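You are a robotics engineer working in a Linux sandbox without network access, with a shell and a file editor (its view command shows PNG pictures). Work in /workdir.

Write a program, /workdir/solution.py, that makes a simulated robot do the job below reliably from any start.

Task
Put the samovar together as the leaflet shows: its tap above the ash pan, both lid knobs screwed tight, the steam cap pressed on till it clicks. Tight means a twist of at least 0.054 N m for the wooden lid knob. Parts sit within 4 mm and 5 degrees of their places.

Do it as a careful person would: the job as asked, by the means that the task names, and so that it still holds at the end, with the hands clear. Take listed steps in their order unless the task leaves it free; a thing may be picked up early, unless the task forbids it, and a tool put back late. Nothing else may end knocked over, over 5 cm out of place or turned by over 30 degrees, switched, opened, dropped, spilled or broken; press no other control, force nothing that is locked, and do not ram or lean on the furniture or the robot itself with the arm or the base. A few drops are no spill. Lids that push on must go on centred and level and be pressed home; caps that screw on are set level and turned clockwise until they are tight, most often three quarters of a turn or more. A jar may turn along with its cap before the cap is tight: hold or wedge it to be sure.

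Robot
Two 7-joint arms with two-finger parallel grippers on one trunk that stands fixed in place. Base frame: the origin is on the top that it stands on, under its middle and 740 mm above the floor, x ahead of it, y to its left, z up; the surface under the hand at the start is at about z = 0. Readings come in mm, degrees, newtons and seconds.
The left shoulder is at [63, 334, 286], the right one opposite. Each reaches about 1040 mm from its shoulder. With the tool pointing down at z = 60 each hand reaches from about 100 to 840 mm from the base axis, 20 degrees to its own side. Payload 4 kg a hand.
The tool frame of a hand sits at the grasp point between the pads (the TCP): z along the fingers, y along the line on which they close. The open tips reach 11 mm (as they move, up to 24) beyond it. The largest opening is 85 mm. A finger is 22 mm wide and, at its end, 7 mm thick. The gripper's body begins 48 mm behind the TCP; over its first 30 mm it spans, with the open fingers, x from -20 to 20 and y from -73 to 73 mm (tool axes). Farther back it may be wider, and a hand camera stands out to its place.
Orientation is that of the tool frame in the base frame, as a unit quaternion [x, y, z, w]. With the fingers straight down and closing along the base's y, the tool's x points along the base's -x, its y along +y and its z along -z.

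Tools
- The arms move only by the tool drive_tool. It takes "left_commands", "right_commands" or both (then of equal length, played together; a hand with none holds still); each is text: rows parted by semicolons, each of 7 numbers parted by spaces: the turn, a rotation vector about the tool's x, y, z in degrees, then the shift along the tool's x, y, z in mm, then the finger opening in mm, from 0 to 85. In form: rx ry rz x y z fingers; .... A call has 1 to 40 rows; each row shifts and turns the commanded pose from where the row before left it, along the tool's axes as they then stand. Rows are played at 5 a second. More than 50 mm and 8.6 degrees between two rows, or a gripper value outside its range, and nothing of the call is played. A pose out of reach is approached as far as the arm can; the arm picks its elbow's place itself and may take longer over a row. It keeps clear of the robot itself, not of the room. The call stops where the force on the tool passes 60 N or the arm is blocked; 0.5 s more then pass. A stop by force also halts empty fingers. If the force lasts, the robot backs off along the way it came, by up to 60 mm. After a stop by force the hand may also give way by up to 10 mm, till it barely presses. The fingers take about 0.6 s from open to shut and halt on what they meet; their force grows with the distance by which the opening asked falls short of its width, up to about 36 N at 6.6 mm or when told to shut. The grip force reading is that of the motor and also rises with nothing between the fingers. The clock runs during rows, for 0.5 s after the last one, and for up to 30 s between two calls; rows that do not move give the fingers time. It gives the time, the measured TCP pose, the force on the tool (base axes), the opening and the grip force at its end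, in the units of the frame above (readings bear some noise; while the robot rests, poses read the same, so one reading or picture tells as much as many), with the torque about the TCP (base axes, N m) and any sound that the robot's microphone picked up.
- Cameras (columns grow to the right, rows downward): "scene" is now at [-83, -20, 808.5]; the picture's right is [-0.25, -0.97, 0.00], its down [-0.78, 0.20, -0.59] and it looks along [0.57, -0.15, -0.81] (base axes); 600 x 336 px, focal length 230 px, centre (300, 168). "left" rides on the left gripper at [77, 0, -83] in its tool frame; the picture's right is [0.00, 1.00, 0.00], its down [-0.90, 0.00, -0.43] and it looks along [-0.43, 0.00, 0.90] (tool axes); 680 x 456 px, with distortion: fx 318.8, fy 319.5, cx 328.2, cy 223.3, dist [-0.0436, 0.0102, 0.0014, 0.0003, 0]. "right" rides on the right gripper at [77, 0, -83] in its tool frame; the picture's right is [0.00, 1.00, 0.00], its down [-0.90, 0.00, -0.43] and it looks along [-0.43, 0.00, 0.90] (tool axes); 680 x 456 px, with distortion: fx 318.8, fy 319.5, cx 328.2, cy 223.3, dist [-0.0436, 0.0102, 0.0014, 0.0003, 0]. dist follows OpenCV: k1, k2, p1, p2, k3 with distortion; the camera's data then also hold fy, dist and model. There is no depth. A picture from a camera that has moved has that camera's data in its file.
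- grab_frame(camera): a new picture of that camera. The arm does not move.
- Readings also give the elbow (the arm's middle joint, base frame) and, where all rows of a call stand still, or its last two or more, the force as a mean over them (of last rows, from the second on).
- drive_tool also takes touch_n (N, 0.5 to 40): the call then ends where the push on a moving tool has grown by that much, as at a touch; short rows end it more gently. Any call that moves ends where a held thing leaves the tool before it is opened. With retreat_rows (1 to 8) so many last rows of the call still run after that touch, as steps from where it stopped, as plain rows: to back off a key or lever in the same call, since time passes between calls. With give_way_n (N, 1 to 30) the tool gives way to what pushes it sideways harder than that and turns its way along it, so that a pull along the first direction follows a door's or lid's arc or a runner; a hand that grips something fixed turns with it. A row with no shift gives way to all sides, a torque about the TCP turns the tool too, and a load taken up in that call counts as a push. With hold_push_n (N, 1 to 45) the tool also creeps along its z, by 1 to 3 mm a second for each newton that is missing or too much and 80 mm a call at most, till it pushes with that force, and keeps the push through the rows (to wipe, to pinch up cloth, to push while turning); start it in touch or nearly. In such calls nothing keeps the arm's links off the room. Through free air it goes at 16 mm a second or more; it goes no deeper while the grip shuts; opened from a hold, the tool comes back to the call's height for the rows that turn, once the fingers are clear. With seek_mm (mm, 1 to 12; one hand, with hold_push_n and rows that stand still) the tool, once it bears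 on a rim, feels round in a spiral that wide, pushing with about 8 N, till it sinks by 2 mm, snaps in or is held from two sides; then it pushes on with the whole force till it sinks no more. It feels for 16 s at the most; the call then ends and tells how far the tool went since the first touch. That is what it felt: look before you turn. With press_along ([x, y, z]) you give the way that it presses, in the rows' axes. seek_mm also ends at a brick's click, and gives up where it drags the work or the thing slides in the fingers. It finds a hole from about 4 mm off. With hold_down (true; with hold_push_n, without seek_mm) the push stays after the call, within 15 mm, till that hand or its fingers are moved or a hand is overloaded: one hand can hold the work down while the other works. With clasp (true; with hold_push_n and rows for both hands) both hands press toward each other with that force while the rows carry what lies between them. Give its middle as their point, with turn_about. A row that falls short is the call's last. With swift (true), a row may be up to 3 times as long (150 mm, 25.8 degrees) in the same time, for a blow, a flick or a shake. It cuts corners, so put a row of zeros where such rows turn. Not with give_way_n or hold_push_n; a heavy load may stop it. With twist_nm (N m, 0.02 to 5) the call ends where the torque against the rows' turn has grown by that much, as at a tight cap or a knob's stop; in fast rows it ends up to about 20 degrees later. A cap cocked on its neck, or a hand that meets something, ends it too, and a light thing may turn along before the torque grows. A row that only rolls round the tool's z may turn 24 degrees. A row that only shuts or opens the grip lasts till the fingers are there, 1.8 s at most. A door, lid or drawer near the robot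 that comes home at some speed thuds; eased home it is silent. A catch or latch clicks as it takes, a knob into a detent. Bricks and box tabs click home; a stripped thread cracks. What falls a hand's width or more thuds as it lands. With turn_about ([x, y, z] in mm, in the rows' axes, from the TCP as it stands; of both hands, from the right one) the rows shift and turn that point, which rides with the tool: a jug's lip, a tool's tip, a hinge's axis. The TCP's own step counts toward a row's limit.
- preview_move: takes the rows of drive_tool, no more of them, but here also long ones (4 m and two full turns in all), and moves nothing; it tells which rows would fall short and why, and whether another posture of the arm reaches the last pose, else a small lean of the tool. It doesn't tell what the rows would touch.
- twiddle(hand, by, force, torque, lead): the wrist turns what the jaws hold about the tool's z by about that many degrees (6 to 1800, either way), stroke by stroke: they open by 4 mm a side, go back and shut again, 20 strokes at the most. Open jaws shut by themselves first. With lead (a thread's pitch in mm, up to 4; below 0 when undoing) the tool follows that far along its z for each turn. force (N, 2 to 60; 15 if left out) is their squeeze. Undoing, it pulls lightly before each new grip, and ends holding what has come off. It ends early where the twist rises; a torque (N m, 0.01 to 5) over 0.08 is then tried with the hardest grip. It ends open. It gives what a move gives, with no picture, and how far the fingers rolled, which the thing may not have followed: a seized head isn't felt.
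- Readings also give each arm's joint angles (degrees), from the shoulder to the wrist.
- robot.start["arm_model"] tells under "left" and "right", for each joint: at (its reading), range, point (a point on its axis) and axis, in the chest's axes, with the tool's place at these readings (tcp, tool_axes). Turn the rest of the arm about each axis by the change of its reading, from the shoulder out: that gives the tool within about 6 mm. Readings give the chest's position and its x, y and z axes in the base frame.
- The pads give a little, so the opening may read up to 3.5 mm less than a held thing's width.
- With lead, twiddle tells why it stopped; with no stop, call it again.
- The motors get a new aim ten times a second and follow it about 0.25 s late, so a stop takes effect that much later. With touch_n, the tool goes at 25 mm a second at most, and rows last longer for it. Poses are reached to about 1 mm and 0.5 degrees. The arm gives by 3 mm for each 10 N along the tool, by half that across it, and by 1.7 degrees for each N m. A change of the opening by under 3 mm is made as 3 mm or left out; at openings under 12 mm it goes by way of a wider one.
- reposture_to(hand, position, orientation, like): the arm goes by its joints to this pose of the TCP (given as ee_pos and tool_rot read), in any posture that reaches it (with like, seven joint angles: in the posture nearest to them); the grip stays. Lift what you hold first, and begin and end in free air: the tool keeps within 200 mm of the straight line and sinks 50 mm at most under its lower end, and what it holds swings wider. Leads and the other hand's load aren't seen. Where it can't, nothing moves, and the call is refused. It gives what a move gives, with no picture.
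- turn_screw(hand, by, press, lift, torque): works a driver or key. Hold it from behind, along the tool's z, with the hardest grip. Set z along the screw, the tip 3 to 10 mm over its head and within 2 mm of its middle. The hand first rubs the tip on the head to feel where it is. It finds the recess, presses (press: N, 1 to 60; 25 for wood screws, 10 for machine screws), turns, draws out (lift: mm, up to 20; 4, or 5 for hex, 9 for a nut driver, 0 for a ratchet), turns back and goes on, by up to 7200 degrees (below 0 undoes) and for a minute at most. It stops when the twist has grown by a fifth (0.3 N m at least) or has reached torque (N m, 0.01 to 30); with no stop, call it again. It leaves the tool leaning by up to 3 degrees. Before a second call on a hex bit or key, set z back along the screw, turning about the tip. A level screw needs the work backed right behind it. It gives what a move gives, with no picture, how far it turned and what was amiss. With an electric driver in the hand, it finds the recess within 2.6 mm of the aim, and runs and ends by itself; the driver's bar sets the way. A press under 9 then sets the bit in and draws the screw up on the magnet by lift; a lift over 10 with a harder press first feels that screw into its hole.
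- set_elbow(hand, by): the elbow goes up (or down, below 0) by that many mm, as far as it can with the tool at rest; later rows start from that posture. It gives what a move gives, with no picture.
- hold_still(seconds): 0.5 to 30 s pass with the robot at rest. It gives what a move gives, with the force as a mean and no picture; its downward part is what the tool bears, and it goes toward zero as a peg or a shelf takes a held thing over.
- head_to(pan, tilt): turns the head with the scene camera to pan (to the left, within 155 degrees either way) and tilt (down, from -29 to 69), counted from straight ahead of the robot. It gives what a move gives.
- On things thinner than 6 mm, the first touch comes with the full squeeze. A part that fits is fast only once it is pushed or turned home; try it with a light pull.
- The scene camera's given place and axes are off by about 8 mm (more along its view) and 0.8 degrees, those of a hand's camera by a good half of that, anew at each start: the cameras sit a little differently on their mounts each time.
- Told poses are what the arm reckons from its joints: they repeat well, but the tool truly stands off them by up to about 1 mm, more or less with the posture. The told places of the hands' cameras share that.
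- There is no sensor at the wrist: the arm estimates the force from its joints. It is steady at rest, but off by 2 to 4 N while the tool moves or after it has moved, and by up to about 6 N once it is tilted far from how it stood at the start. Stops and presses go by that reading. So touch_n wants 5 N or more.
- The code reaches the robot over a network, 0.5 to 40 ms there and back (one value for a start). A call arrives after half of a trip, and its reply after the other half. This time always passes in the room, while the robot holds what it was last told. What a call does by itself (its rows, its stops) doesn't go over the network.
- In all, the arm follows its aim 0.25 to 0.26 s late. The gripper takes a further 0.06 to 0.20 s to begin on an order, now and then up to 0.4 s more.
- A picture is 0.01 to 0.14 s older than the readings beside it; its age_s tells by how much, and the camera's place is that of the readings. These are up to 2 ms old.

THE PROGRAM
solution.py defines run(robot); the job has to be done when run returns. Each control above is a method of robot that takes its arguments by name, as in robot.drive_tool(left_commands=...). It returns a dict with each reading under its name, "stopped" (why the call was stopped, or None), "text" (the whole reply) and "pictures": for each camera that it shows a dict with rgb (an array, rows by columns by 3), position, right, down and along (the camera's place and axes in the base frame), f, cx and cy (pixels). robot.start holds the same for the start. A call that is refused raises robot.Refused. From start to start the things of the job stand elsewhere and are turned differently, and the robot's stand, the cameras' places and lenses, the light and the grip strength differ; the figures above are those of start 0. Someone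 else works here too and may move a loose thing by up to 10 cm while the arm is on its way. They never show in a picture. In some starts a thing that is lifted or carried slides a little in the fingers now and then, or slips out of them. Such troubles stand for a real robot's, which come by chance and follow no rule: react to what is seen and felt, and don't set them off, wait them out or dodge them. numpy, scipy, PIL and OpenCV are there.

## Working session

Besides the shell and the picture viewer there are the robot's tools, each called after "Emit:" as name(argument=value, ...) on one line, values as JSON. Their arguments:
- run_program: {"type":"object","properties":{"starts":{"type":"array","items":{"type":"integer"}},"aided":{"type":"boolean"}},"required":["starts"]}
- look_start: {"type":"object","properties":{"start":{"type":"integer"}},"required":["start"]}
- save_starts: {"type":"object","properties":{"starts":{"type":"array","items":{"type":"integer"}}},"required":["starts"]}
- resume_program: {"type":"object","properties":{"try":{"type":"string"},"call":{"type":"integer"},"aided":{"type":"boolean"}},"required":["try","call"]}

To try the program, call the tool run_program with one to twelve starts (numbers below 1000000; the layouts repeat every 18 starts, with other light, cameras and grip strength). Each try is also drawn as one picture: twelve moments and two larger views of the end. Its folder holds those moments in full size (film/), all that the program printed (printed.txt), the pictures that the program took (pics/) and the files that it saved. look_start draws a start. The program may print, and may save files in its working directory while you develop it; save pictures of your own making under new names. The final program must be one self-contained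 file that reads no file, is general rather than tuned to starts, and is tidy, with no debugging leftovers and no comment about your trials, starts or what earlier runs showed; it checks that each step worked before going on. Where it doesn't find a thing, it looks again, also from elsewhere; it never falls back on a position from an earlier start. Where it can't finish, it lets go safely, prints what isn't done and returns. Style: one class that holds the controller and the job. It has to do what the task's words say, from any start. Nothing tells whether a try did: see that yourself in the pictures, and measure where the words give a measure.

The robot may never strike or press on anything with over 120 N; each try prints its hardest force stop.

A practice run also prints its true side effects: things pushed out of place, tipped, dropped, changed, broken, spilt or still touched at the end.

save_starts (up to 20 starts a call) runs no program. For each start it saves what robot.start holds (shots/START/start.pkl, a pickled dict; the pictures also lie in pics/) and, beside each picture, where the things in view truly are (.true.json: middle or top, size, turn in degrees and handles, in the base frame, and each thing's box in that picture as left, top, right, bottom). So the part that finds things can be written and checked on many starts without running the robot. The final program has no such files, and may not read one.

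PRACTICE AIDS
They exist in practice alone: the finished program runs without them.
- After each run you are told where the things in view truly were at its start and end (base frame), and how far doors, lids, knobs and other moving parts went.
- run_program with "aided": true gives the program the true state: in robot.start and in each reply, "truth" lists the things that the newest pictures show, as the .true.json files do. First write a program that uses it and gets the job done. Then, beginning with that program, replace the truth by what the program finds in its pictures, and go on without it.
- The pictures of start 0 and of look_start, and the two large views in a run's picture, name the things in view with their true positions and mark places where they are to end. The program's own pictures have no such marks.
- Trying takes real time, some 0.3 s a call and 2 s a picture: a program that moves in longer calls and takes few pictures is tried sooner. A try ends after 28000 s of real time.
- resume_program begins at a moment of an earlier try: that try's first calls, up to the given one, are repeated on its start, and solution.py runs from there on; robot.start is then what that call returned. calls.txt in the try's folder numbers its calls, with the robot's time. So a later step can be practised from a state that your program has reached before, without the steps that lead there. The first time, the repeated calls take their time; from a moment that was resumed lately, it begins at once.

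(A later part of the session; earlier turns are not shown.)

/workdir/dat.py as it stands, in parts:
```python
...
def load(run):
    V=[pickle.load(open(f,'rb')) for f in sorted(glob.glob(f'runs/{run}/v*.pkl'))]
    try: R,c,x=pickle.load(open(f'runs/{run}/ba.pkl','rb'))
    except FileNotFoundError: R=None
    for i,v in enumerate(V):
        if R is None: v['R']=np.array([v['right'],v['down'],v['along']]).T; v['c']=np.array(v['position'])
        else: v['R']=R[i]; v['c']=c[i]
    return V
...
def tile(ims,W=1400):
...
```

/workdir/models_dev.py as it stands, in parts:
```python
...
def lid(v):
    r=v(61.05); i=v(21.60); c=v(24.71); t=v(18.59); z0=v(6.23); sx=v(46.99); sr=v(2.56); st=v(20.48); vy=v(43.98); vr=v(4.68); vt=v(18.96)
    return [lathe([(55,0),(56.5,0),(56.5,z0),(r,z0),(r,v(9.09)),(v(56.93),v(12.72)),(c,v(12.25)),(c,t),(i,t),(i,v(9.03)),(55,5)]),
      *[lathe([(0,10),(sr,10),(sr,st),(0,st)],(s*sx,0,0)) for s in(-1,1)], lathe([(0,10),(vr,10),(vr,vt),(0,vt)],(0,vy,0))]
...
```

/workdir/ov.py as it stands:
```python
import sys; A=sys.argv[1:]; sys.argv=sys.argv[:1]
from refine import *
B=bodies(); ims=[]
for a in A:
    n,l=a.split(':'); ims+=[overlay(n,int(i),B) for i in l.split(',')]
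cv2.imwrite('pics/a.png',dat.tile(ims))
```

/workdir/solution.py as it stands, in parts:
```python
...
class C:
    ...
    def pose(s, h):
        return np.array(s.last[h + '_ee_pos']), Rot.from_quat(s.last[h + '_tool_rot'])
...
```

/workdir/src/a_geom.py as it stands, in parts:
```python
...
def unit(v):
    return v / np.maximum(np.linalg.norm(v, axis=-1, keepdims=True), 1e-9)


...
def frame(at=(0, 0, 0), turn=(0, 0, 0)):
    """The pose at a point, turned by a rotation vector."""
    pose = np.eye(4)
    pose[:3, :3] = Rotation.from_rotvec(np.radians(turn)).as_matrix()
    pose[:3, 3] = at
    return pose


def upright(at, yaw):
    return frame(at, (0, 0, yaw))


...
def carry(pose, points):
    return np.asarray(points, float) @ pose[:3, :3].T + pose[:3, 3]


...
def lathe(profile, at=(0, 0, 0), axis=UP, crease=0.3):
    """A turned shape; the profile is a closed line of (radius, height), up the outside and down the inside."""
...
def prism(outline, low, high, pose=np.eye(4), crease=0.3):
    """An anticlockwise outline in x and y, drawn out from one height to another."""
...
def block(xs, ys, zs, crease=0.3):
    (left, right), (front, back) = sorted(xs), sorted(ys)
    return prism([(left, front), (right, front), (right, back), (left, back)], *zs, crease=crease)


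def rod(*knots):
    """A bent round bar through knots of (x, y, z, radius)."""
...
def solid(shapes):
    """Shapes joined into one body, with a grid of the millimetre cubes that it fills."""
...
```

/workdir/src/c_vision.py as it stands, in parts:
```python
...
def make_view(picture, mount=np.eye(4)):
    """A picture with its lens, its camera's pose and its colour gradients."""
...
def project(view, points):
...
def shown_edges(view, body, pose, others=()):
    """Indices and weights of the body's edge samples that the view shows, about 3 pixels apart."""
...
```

View /workdir/pics/a.png

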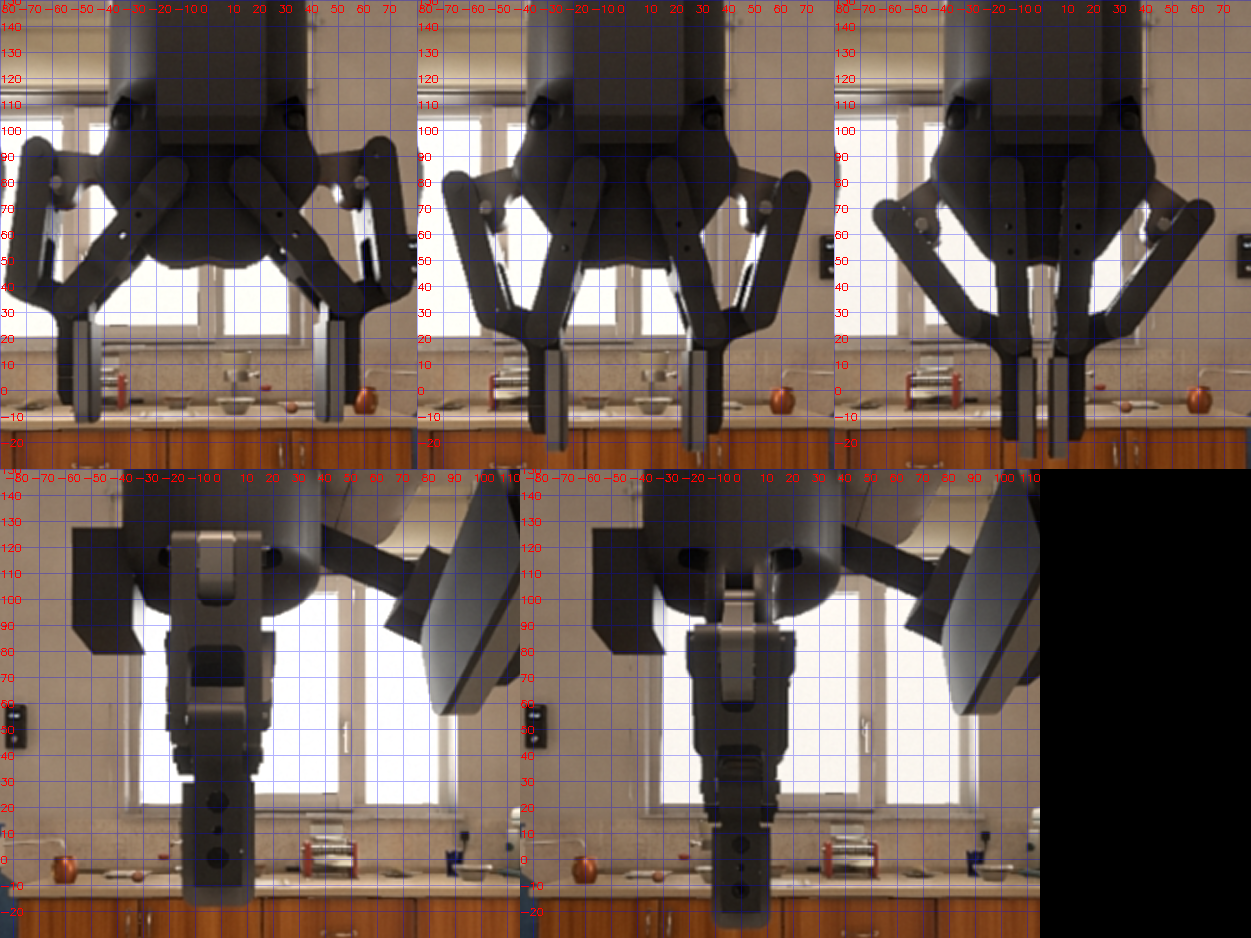

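View /workdir/pics/b.png

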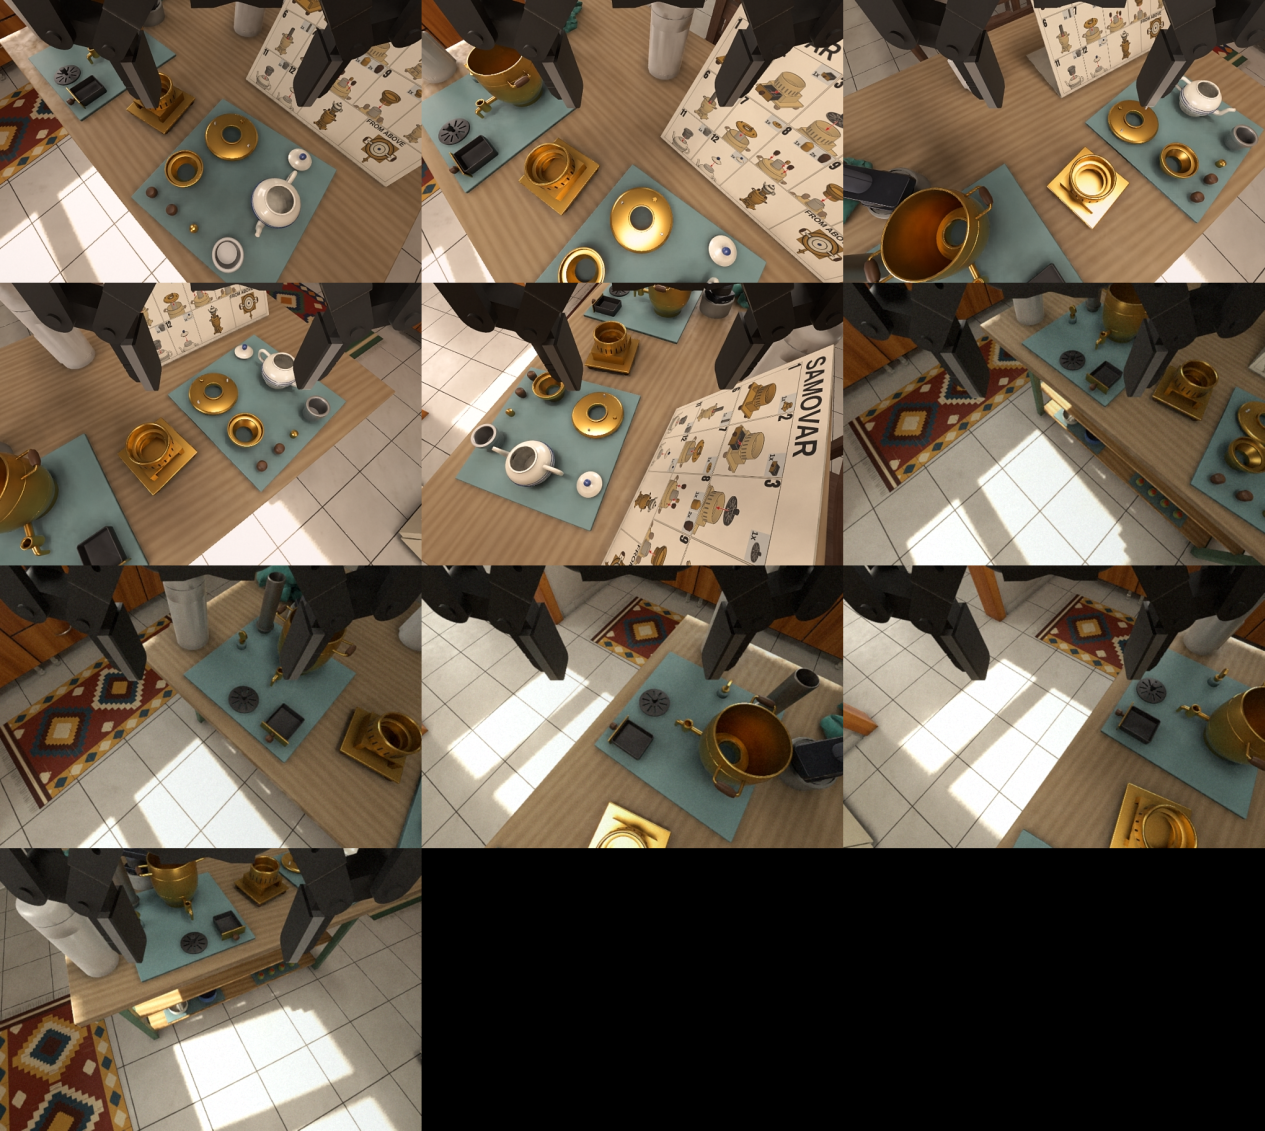

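```bash
cd /workdir
cat > src/b_models.py <<'EOF'


# ---------------------------------------------------------------- the kit
# Each part stands on z = 0 of its own frame; in the finished samovar all frames are turned alike,
# with the tap and the ash pan's front towards -y and the teapot's spout towards -x.

def foot_shapes():
    ball = [(0, 0), (5, 0), (9, 5), (9, 10), (6, 14), (0, 14)]
    return [block((-61.5, 61.5), (-61.5, 61.5), (14, 20)), block((-42, 42), (-42, 42), (44, 48)),
            block((-30.5, 30.5), (30, 42), (20, 44), crease=0),
            lathe([(30, 48), (42, 48), (42, 84), (38.5, 84), (38.5, 66), (30, 66)]),
            *[block((side * 30.5, side * 42), (-42, 42), (20, 44)) for side in (-1, 1)],
            *[lathe(ball, (x, y, 0), crease=0) for x in (-51, 51) for y in (-51, 51)]]


def pan_shapes():
    handle = [(0, 0), (4, 0), (4, 6.5), (7.9, 10.4), (7.9, 18.3), (4, 21.4), (0, 21.4)]
    return [block((-29.2, 29.2), (-22.7, 46), (0, 22), crease=0.1), block((-34.6, 34.6), (-25.4, -22.7), (0, 25.4)),
            lathe(handle, (0, -25.4, 13), (0, -1, 0), crease=0)]


def boiler_shapes():
    shapes = [lathe([(43, 0), (46, 0), (46, 16), (54, 25), (61.5, 40), (64.4, 60), (65, 80), (64, 100), (60.5, 125),
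                     (57.5, 125), (61, 100), (62, 70), (58, 42), (46.5, 17), (24.5, 17), (24.5, 29.5), (22, 29.5),
                     (22, 12), (43, 12)]),
              lathe([(0, 24.5), (9.8, 24.5), (9.8, 50), (6.8, 50), (6.8, 28), (0, 28)], (0, -95, 0)),
              *rod((0, -57, 38.4, 4.9), (0, -86, 38.4, 4.9)),
              *rod((0, -104, 36.7, 4), (0, -113.5, 34.8, 4), (0, -116.5, 29.5, 4), (0, -116.5, 12, 3.1))]
    for side in (-1, 1):
        grip = [(0, -15), (5, -15), (6, -9), (6, 9), (5, 15), (0, 15)]
        shapes.append(lathe(grip, (side * 88.7, 0, 105.3), (0, 1, 0), crease=0))
        for y in (-20.4, 20.4):
            shapes += rod((side * 60, y, 99, 2.1), (side * 84, y, 105.3, 2.1), (side * 88.7, 0.8 * y, 105.3, 2.1))
    return shapes


def plug_shapes():
    key = [(4.8, 28), (13.9, 38), (10, 47.7), (0, 54), (-10, 47.7), (-13.9, 38), (-4.8, 28)]
    return [lathe([(0, 0), (5.9, 0), (5.9, 21.3), (8.4, 21.3), (8.4, 24), (4.1, 24), (4.1, 28), (0, 28)]),
            prism(key, -2.6, 2.6, frame(turn=(90, 0, 0)))]


def lid_shapes():
    return [lathe([(54, 0), (56.5, 0), (56.5, 6), (61.3, 6), (61.3, 9.1), (57, 12.5), (24.8, 12.5), (24.8, 18.6),
                   (21.7, 18.6), (21.7, 9), (54, 9)]),
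            lathe([(0, 12), (4.7, 12), (4.7, 19), (0, 19)], (0, 44, 0)),
            *[lathe([(0, 12), (2.6, 12), (2.6, 21), (0, 21)], (x, 0, 0)) for x in (-47, 47)]]


def teapot_shapes():
    return [lathe([(0, 0), (32, 0), (32, 7), (38, 15), (42.5, 25), (44.3, 35), (43.2, 45), (38, 55), (27, 62.5),
                   (26.5, 65.6), (23.8, 65.6), (23.8, 61), (39, 45), (39, 22), (27, 5), (0, 5)], crease=0.15),
            *rod((36, 0, 52, 4), (61, 0, 54.4, 4), (69, 0, 47.2, 4), (68.7, 0, 32.5, 4), (62.8, 0, 25.3, 4),
                 (40, 0, 21.2, 4)),
            *rod((-41, 0, 26, 7.5), (-56.5, 0, 29.9, 6), (-60.4, 0, 40, 5.2), (-63.5, 0, 51.2, 4.4),
                 (-72.8, 0, 60.2, 3.8))]


def leaflet_shapes():
    side_on = frame(turn=np.ones(3) * 120 / np.sqrt(3))
    return [prism([(-96, 0), (-92, 0), (0, 263), (-4, 265)], -210, 210, side_on)]


def turned(*profile, crease=0.3):
    return lambda: [lathe(profile, crease=crease)]


SHAPES = {
    'foot': foot_shapes, 'ash pan': pan_shapes, 'boiler': boiler_shapes, 'tap plug': plug_shapes, 'lid': lid_shapes,
    'teapot': teapot_shapes, 'leaflet': leaflet_shapes,
    'grate': turned((0, 0), (36.3, 0), (36.3, 5), (3.8, 5), (3.8, 11.2), (7, 14.4), (7, 26), (6, 27), (0, 27)),
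    'flue pipe': turned((18.4, 0), (20.9, 0), (20.9, 13), (26, 13), (26, 17), (20.9, 17), (20.9, 149.8),
                        (18.4, 149.8)),
    'steam cap': turned((0, 0), (7.9, 0), (7.9, 13.2), (3.3, 17.3), (0, 17.3), crease=0),
    'knob': turned((0, 0), (7.2, 0), (10.4, 10), (10.4, 21.5), (6.8, 25.6), (0, 25.6), crease=0),
    'crown': turned((22, 0), (24.6, 0), (24.6, 14.4), (38.3, 31), (38.3, 40.7), (35.7, 40.7), (35.7, 33.7),
                    (27, 33.7), (18.5, 14), (22, 14)),
    'strainer': turned((0, 0), (18.5, 0), (21, 3.7), (22.8, 31.7), (26.9, 31.7), (26.9, 40.6), (20.8, 40.6),
                       (18, 3), (0, 3)),
    'teapot lid': turned((0, 0), (18.5, 0), (18.5, 6.3), (26, 6.3), (26, 7.6), (18.8, 12.4), (4.5, 16.5), (4.5, 18.5),
                         (6.7, 21), (6.7, 26.8), (3.8, 29.5), (0, 29.5), crease=0),
}


def finger_reach(opening):
    """How far the finger tips stand beyond the TCP."""
    return 24 - 57.2 + np.sqrt(57.2 ** 2 - (opening / 2 - 6) ** 2)


def hand_shapes(opening):
    """The gripper with its camera, in the tool frame."""
    side_on = frame(turn=np.ones(3) * 120 / np.sqrt(3))
    tip, pad = finger_reach(opening), opening / 2
    knuckle = (62 + 0.07 * opening, -68 - 0.28 * opening)

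    def link(a, b, half_width):
        a, b = np.array(a), np.array(b)
        along = 7 * unit(b - a)
        across = along[::-1] * [-1, 1]
        corners = [a - along - across, b + along - across, b + along + across, a - along + across]
        return prism(corners, -half_width, half_width, side_on)

    shapes = [prism([(-43, -80), (43, -80), (22, -48), (-22, -48)], -20, 20, side_on),
              lathe([(0, -160), (43, -160), (43, -90), (25, -80), (0, -80)]),
              block((-56, -35), (-22, 22), (-128, -80)), block((40, 84), (-15, 15), (-128, -104))]
    for side in (-1, 1):
        shapes += [block((-11, 11), (side * pad, side * (pad + 7)), (tip - 38, tip)),
                   block((-8.5, 8.5), (side * (pad + 7), side * (pad + 13.5)), (tip - 45, tip - 6)),
                   link((side * (pad + 9), tip - 46), (side * (pad + 26), tip - 52), 13.5),
                   link((side * 13, -84), (side * (pad + 9), tip - 47), 19),
                   link((side * (pad + 26), tip - 52), (side * knuckle[0], knuckle[1]), 13.5)]
    return shapes
EOF
cat > tmp1.py <<'EOF'
PIXEL_SHIFT=0.0
import sys
for f in ('a_geom','b_models','c_vision'): exec(open(f'src/{f}.py').read())
import dat,time,pickle
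t=time.time(); B={k:solid(f()) for k,f in SHAPES.items()}; print(time.time()-t)
t=time.time(); H=solid(hand_shapes(85)); print(time.time()-t)
def draw(v,items):
    im=v.rgb[...,::-1].copy()
    for b,T in items:
        idx,w=shown_edges(v,b,T); px=project(v,carry(T,b.rows[idx,:3]))
        for p,ww in zip(px,w): cv2.circle(im,tuple(np.round(p*8).astype(int).tolist()),6,(255,0,255) if ww==1 else (255,255,0),-1,cv2.LINE_AA,3)
    return im[::-1,::-1]
D=dat.load('007_start0'); ims=[]
def mk(d):
    v=make_view(d); v.pose=np.eye(4); v.pose[:3,:3]=d['R']; v.pose[:3,3]=d['c']; return v
for i in (23,27):
    d=D[i]; v=mk(d); ims.append(draw(v,[(solid(hand_shapes(d['w'])),frame(d['p'],Rotation.from_quat(d['q']).as_rotvec(degrees=True)))]))
for i in (30,19):
    v=mk(D[i]); ims.append(draw(v,[(B['leaflet'],upright((206,71,0),93)),(solid([lathe([(0,0),(45,0),(45,40),(0,40)]),lathe([(0,100),(25,100),(25,400),(0,400)],(-110,0,0))]),np.eye(4))]))
cv2.imwrite('pics/a.png',dat.tile(ims))
EOF
python3 tmp1.py
```

```text
0.5808074474334717
0.07636141777038574
```

View /workdir/pics/a.png

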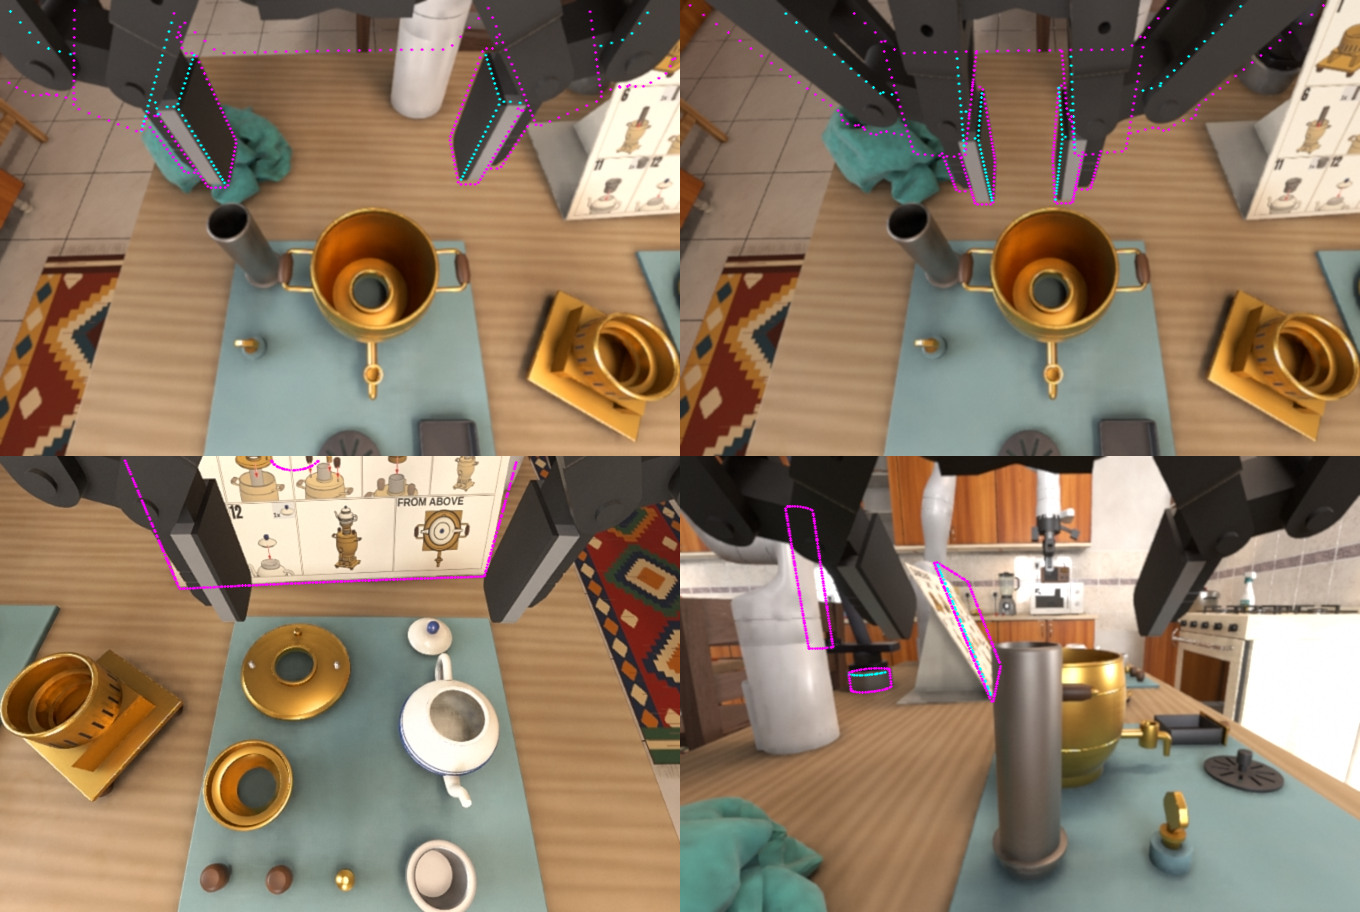

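```bash
cd /workdir && ls -la . src && cat src/a_geom.py
```

```text
.:
total 104
drwxr-xr-x  7 agent agent 4096 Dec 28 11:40 .
drwxr-xr-x 22 root  root  4096 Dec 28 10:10 ..
-rw-r--r--  1 agent agent 3055 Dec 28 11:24 ba.py
-rw-r--r--  1 agent agent 4611 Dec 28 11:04 base_dev.py
-rw-r--r--  1 agent agent 2150 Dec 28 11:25 dat.py
-rw-r--r--  1 agent agent  607 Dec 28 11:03 kin0.py
-rw-r--r--  1 agent agent  710 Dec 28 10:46 leaf.py
-rw-r--r--  1 agent agent 4566 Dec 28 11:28 models_dev.py
-rw-r--r--  1 agent agent 4372 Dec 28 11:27 models_init.py
-rw-r--r--  1 agent agent  441 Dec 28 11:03 mont.py
-rw-r--r--  1 agent agent  213 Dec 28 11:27 ov.py
drwxr-xr-x  2 agent agent 4096 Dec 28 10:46 pics
-rw-r--r--  1 agent agent 1275 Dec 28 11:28 pos.pkl
-rw-r--r--  1 agent agent 4748 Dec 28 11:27 refine.py
drwxr-xr-x 19 agent agent 4096 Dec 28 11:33 runs
drwxr-xr-x 40 agent agent 4096 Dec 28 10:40 shots
-rw-r--r--  1 agent agent 5591 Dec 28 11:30 solution.py
drwxr-xr-x  2 agent agent 4096 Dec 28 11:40 src
drwxr-xr-x  3 agent agent 4096 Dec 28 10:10 start0
-rw-r--r--  1 agent agent 1116 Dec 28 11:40 tmp1.py

src:
total 32
drwxr-xr-x 2 agent agent 4096 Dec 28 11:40 .
drwxr-xr-x 7 agent agent 4096 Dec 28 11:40 ..
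-rw-r--r-- 1 agent agent 8018 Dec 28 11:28 a_geom.py
-rw-r--r-- 1 agent agent 6003 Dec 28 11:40 b_models.py
-rw-r--r-- 1 agent agent 4765 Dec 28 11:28 c_vision.py
"""Assemble the samovar: find each part by its 3-D edge model, carry it, seat it, check it."""
from types import SimpleNamespace as Record

import cv2
import numpy as np
from scipy.spatial.transform import Rotation

UP = np.array([0.0, 0.0, 1.0])


# ---------------------------------------------------------------- poses (4 x 4, mm and degrees)

def unit(v):
    return v / np.maximum(np.linalg.norm(v, axis=-1, keepdims=True), 1e-9)


def wrap(angle, period=360):
    return (angle + period / 2) % period - period / 2


def frame(at=(0, 0, 0), turn=(0, 0, 0)):
    """The pose at a point, turned by a rotation vector."""
    pose = np.eye(4)
    pose[:3, :3] = Rotation.from_rotvec(np.radians(turn)).as_matrix()
    pose[:3, 3] = at
    return pose


def upright(at, yaw):
    return frame(at, (0, 0, yaw))


def inverse(pose):
    return np.linalg.inv(pose)


def carry(pose, points):
    return np.asarray(points, float) @ pose[:3, :3].T + pose[:3, 3]


def turn_of(pose):
    return Rotation.from_matrix(pose[:3, :3]).as_rotvec(degrees=True)


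def yaw_of(pose):
    return np.degrees(np.arctan2(pose[1, 0] - pose[0, 1], pose[0, 0] + pose[1, 1]))


def tilt_of(pose):
    return np.degrees(np.arccos(np.clip(pose[2, 2], -1, 1)))


def moved(pose, shift=(0, 0, 0), turn=(0, 0, 0)):
    """The pose shifted along, and turned in place about, the axes of the outer frame."""
    out = frame(turn=turn) @ pose
    out[:3, 3] = pose[:3, 3] + shift
    return out


def raised(pose, height):
    return moved(pose, UP * height)


def aimed(at, axis):
    """A pose at a point whose z runs along the axis."""
    axis = unit(np.asarray(axis, float))
    hinge = np.cross(UP, axis)
    angle = np.degrees(np.arctan2(np.linalg.norm(hinge), axis[2]))
    return frame(at, unit(hinge + [1e-7, 0, 0]) * angle)


# ---------------------------------------------------------------- shapes
# A shape lists samples of its edges (point, tangent, the normals of the two faces that meet there,
# and how plainly the edge shows when it is no outline) and can tell which points lie inside it.

def spaced(a, b, step=2.0):
    count = max(1, int(round(np.linalg.norm(b - a) / step)))
    return a + (b - a) * ((np.arange(count) + 0.5) / count)[:, None]


def edge_rows(points, tangent, first, second, crease):
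    rows = np.empty((len(points), 13))
    rows[:, 0:3], rows[:, 3:6], rows[:, 6:9], rows[:, 9:12], rows[:, 12] = points, tangent, first, second, crease
    return rows


def area_test(outline):
    """A test for points lying within a plane outline."""
    low = outline.min(0) - 1
    size = ((outline.max(0) + 1 - low) * 4).astype(int)
    mask = np.zeros(size[::-1] + 1, np.uint8)
    cv2.fillPoly(mask, [np.round((outline - low) * 4).astype(np.int32)], 1)
    return lambda u, v: mask[np.clip(np.round((v - low[1]) * 4), 0, size[1]).astype(int),
                             np.clip(np.round((u - low[0]) * 4), 0, size[0]).astype(int)] > 0


def placed(rows, inside, pose):
    rows = rows.copy()
    rows[:, :12] = (rows[:, :12].reshape(-1, 3) @ pose[:3, :3].T).reshape(-1, 12)
    rows[:, :3] += pose[:3, 3]
    back = inverse(pose)
    return Record(rows=rows, inside=lambda points: inside(carry(back, points)))


def lathe(profile, at=(0, 0, 0), axis=UP, crease=0.3):
    """A turned shape; the profile is a closed line of (radius, height), up the outside and down the inside."""
    profile = np.array(profile, float)
    following = np.roll(profile, -1, axis=0)
    ways = unit(following - profile)
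    count = 8 * int(np.clip(profile[:, 0].max() / 3, 3, 16))
    angles = np.arange(count) * 2 * np.pi / count

    def around(radial, height, offset=0.0):
        return np.c_[radial * np.cos(angles + offset), radial * np.sin(angles + offset), np.full(count, height)]

    rows, half = [], np.pi / count
    for start, end, way, before in zip(profile, following, ways, np.roll(ways, 1, axis=0)):
        normal, earlier = (way[1], -way[0]), (before[1], -before[0])
        if start[0] > 0:
            rows.append(edge_rows(around(*start), around(1, 0, np.pi / 2), around(*earlier), around(*normal),
                                  crease * (way @ before < 0.8)))
        if abs(way[1]) > 0.2 and start[0] + end[0] > 0:
            rows += [edge_rows(around(*point), around(*way), around(*normal, -half), around(*normal, half), 0)
                     for point in spaced(start, end)]
    within = area_test(profile)
    return placed(np.vstack(rows), lambda p: within(np.hypot(p[:, 0], p[:, 1]), p[:, 2]), aimed(at, axis))


def prism(outline, low, high, pose=np.eye(4), crease=0.3):
    """An anticlockwise outline in x and y, drawn out from one height to another."""
    outline = np.array(outline, float)
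    corners = np.c_[outline, np.zeros(len(outline))]
    following = np.roll(corners, -1, axis=0)
    normals = np.cross(unit(following - corners), UP)
    rows = []
    for start, end, normal, earlier in zip(corners, following, normals, np.roll(normals, 1, axis=0)):
        rows.append(edge_rows(spaced(start + UP * low, start + UP * high), UP, earlier, normal, crease))
        for height, face in ((low, -UP), (high, UP)):
            rows.append(edge_rows(spaced(start, end) + UP * height, unit(end - start), normal, face, crease))
    within = area_test(outline)
    return placed(np.vstack(rows), lambda p: within(p[:, 0], p[:, 1]) & (p[:, 2] >= low) & (p[:, 2] <= high), pose)


def block(xs, ys, zs, crease=0.3):
    (left, right), (front, back) = sorted(xs), sorted(ys)
    return prism([(left, front), (right, front), (right, back), (left, back)], *zs, crease=crease)


def rod(*knots):
    """A bent round bar through knots of (x, y, z, radius)."""
    knots, pieces = np.array(knots, float), []
    for a, b in zip(knots, knots[1:]):
        length = np.linalg.norm(b[:3] - a[:3])
        piece = lathe([(0, 0), (a[3], 0), (b[3], length), (0, length)], a[:3], b[:3] - a[:3], crease=0)
        piece.rows = piece.rows[np.abs(piece.rows[:, 3:6] @ unit(b[:3] - a[:3])) > 0.5]
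        pieces.append(piece)
    return pieces


def solid(shapes):
    """Shapes joined into one body, with a grid of the millimetre cubes that it fills."""
    rows = np.vstack([shape.rows for shape in shapes])
    owner = np.repeat(np.arange(len(shapes)), [len(shape.rows) for shape in shapes])
    beside = 0.7 * (rows[:, 6:9] - rows[:, 9:12])
    seam = np.any([(owner != number) & (shape.inside(rows[:, :3] + beside) | shape.inside(rows[:, :3] - beside))
                   for number, shape in enumerate(shapes)], axis=0)
    low = np.floor(rows[:, :3].min(0)) - 2
    filled = np.zeros((rows[:, :3].max(0) - low + 4).astype(int), bool)
    for shape in shapes:
        a = np.maximum((shape.rows[:, :3].min(0) - low - 1).astype(int), 1)
        b = np.minimum((shape.rows[:, :3].max(0) - low + 2).astype(int), np.array(filled.shape) - 1)
        for level in range(a[2], b[2]):
            cells = np.mgrid[a[0]:b[0], a[1]:b[1], level:level + 1].reshape(3, -1).T
            filled[a[0]:b[0], a[1]:b[1], level] |= shape.inside(cells + low + 0.5).reshape((b - a)[:2])
    return Record(rows=rows, seam=seam, low=low, filled=filled)


def blocked(body, pose, points, eye):
    """Which of the points the body hides from the eye."""
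    back = inverse(pose)
    start = carry(back, points) - body.low
    way = unit(carry(back, eye) - body.low - start) + 1e-9
    size = np.array(body.filled.shape)
    a, b = -start / way, (size - start) / way
    enter = np.maximum(np.minimum(a, b).max(1), 0)
    leave = np.minimum(np.maximum(a, b).min(1), np.linalg.norm(points - eye, axis=1))
    hidden = leave > enter
    if hidden.any():
        steps = np.arange(0, (leave - enter)[hidden].max(), 1.0)
        along = np.minimum(enter[hidden, None] + steps, leave[hidden, None]).astype(np.float32)
        cells = [np.clip(start[hidden, i, None] + along * way[hidden, i, None], 0, size[i] - 1).astype(np.int16)
                 for i in range(3)]
        hidden[hidden] = body.filled[tuple(cells)].any(1)
    return hidden
```

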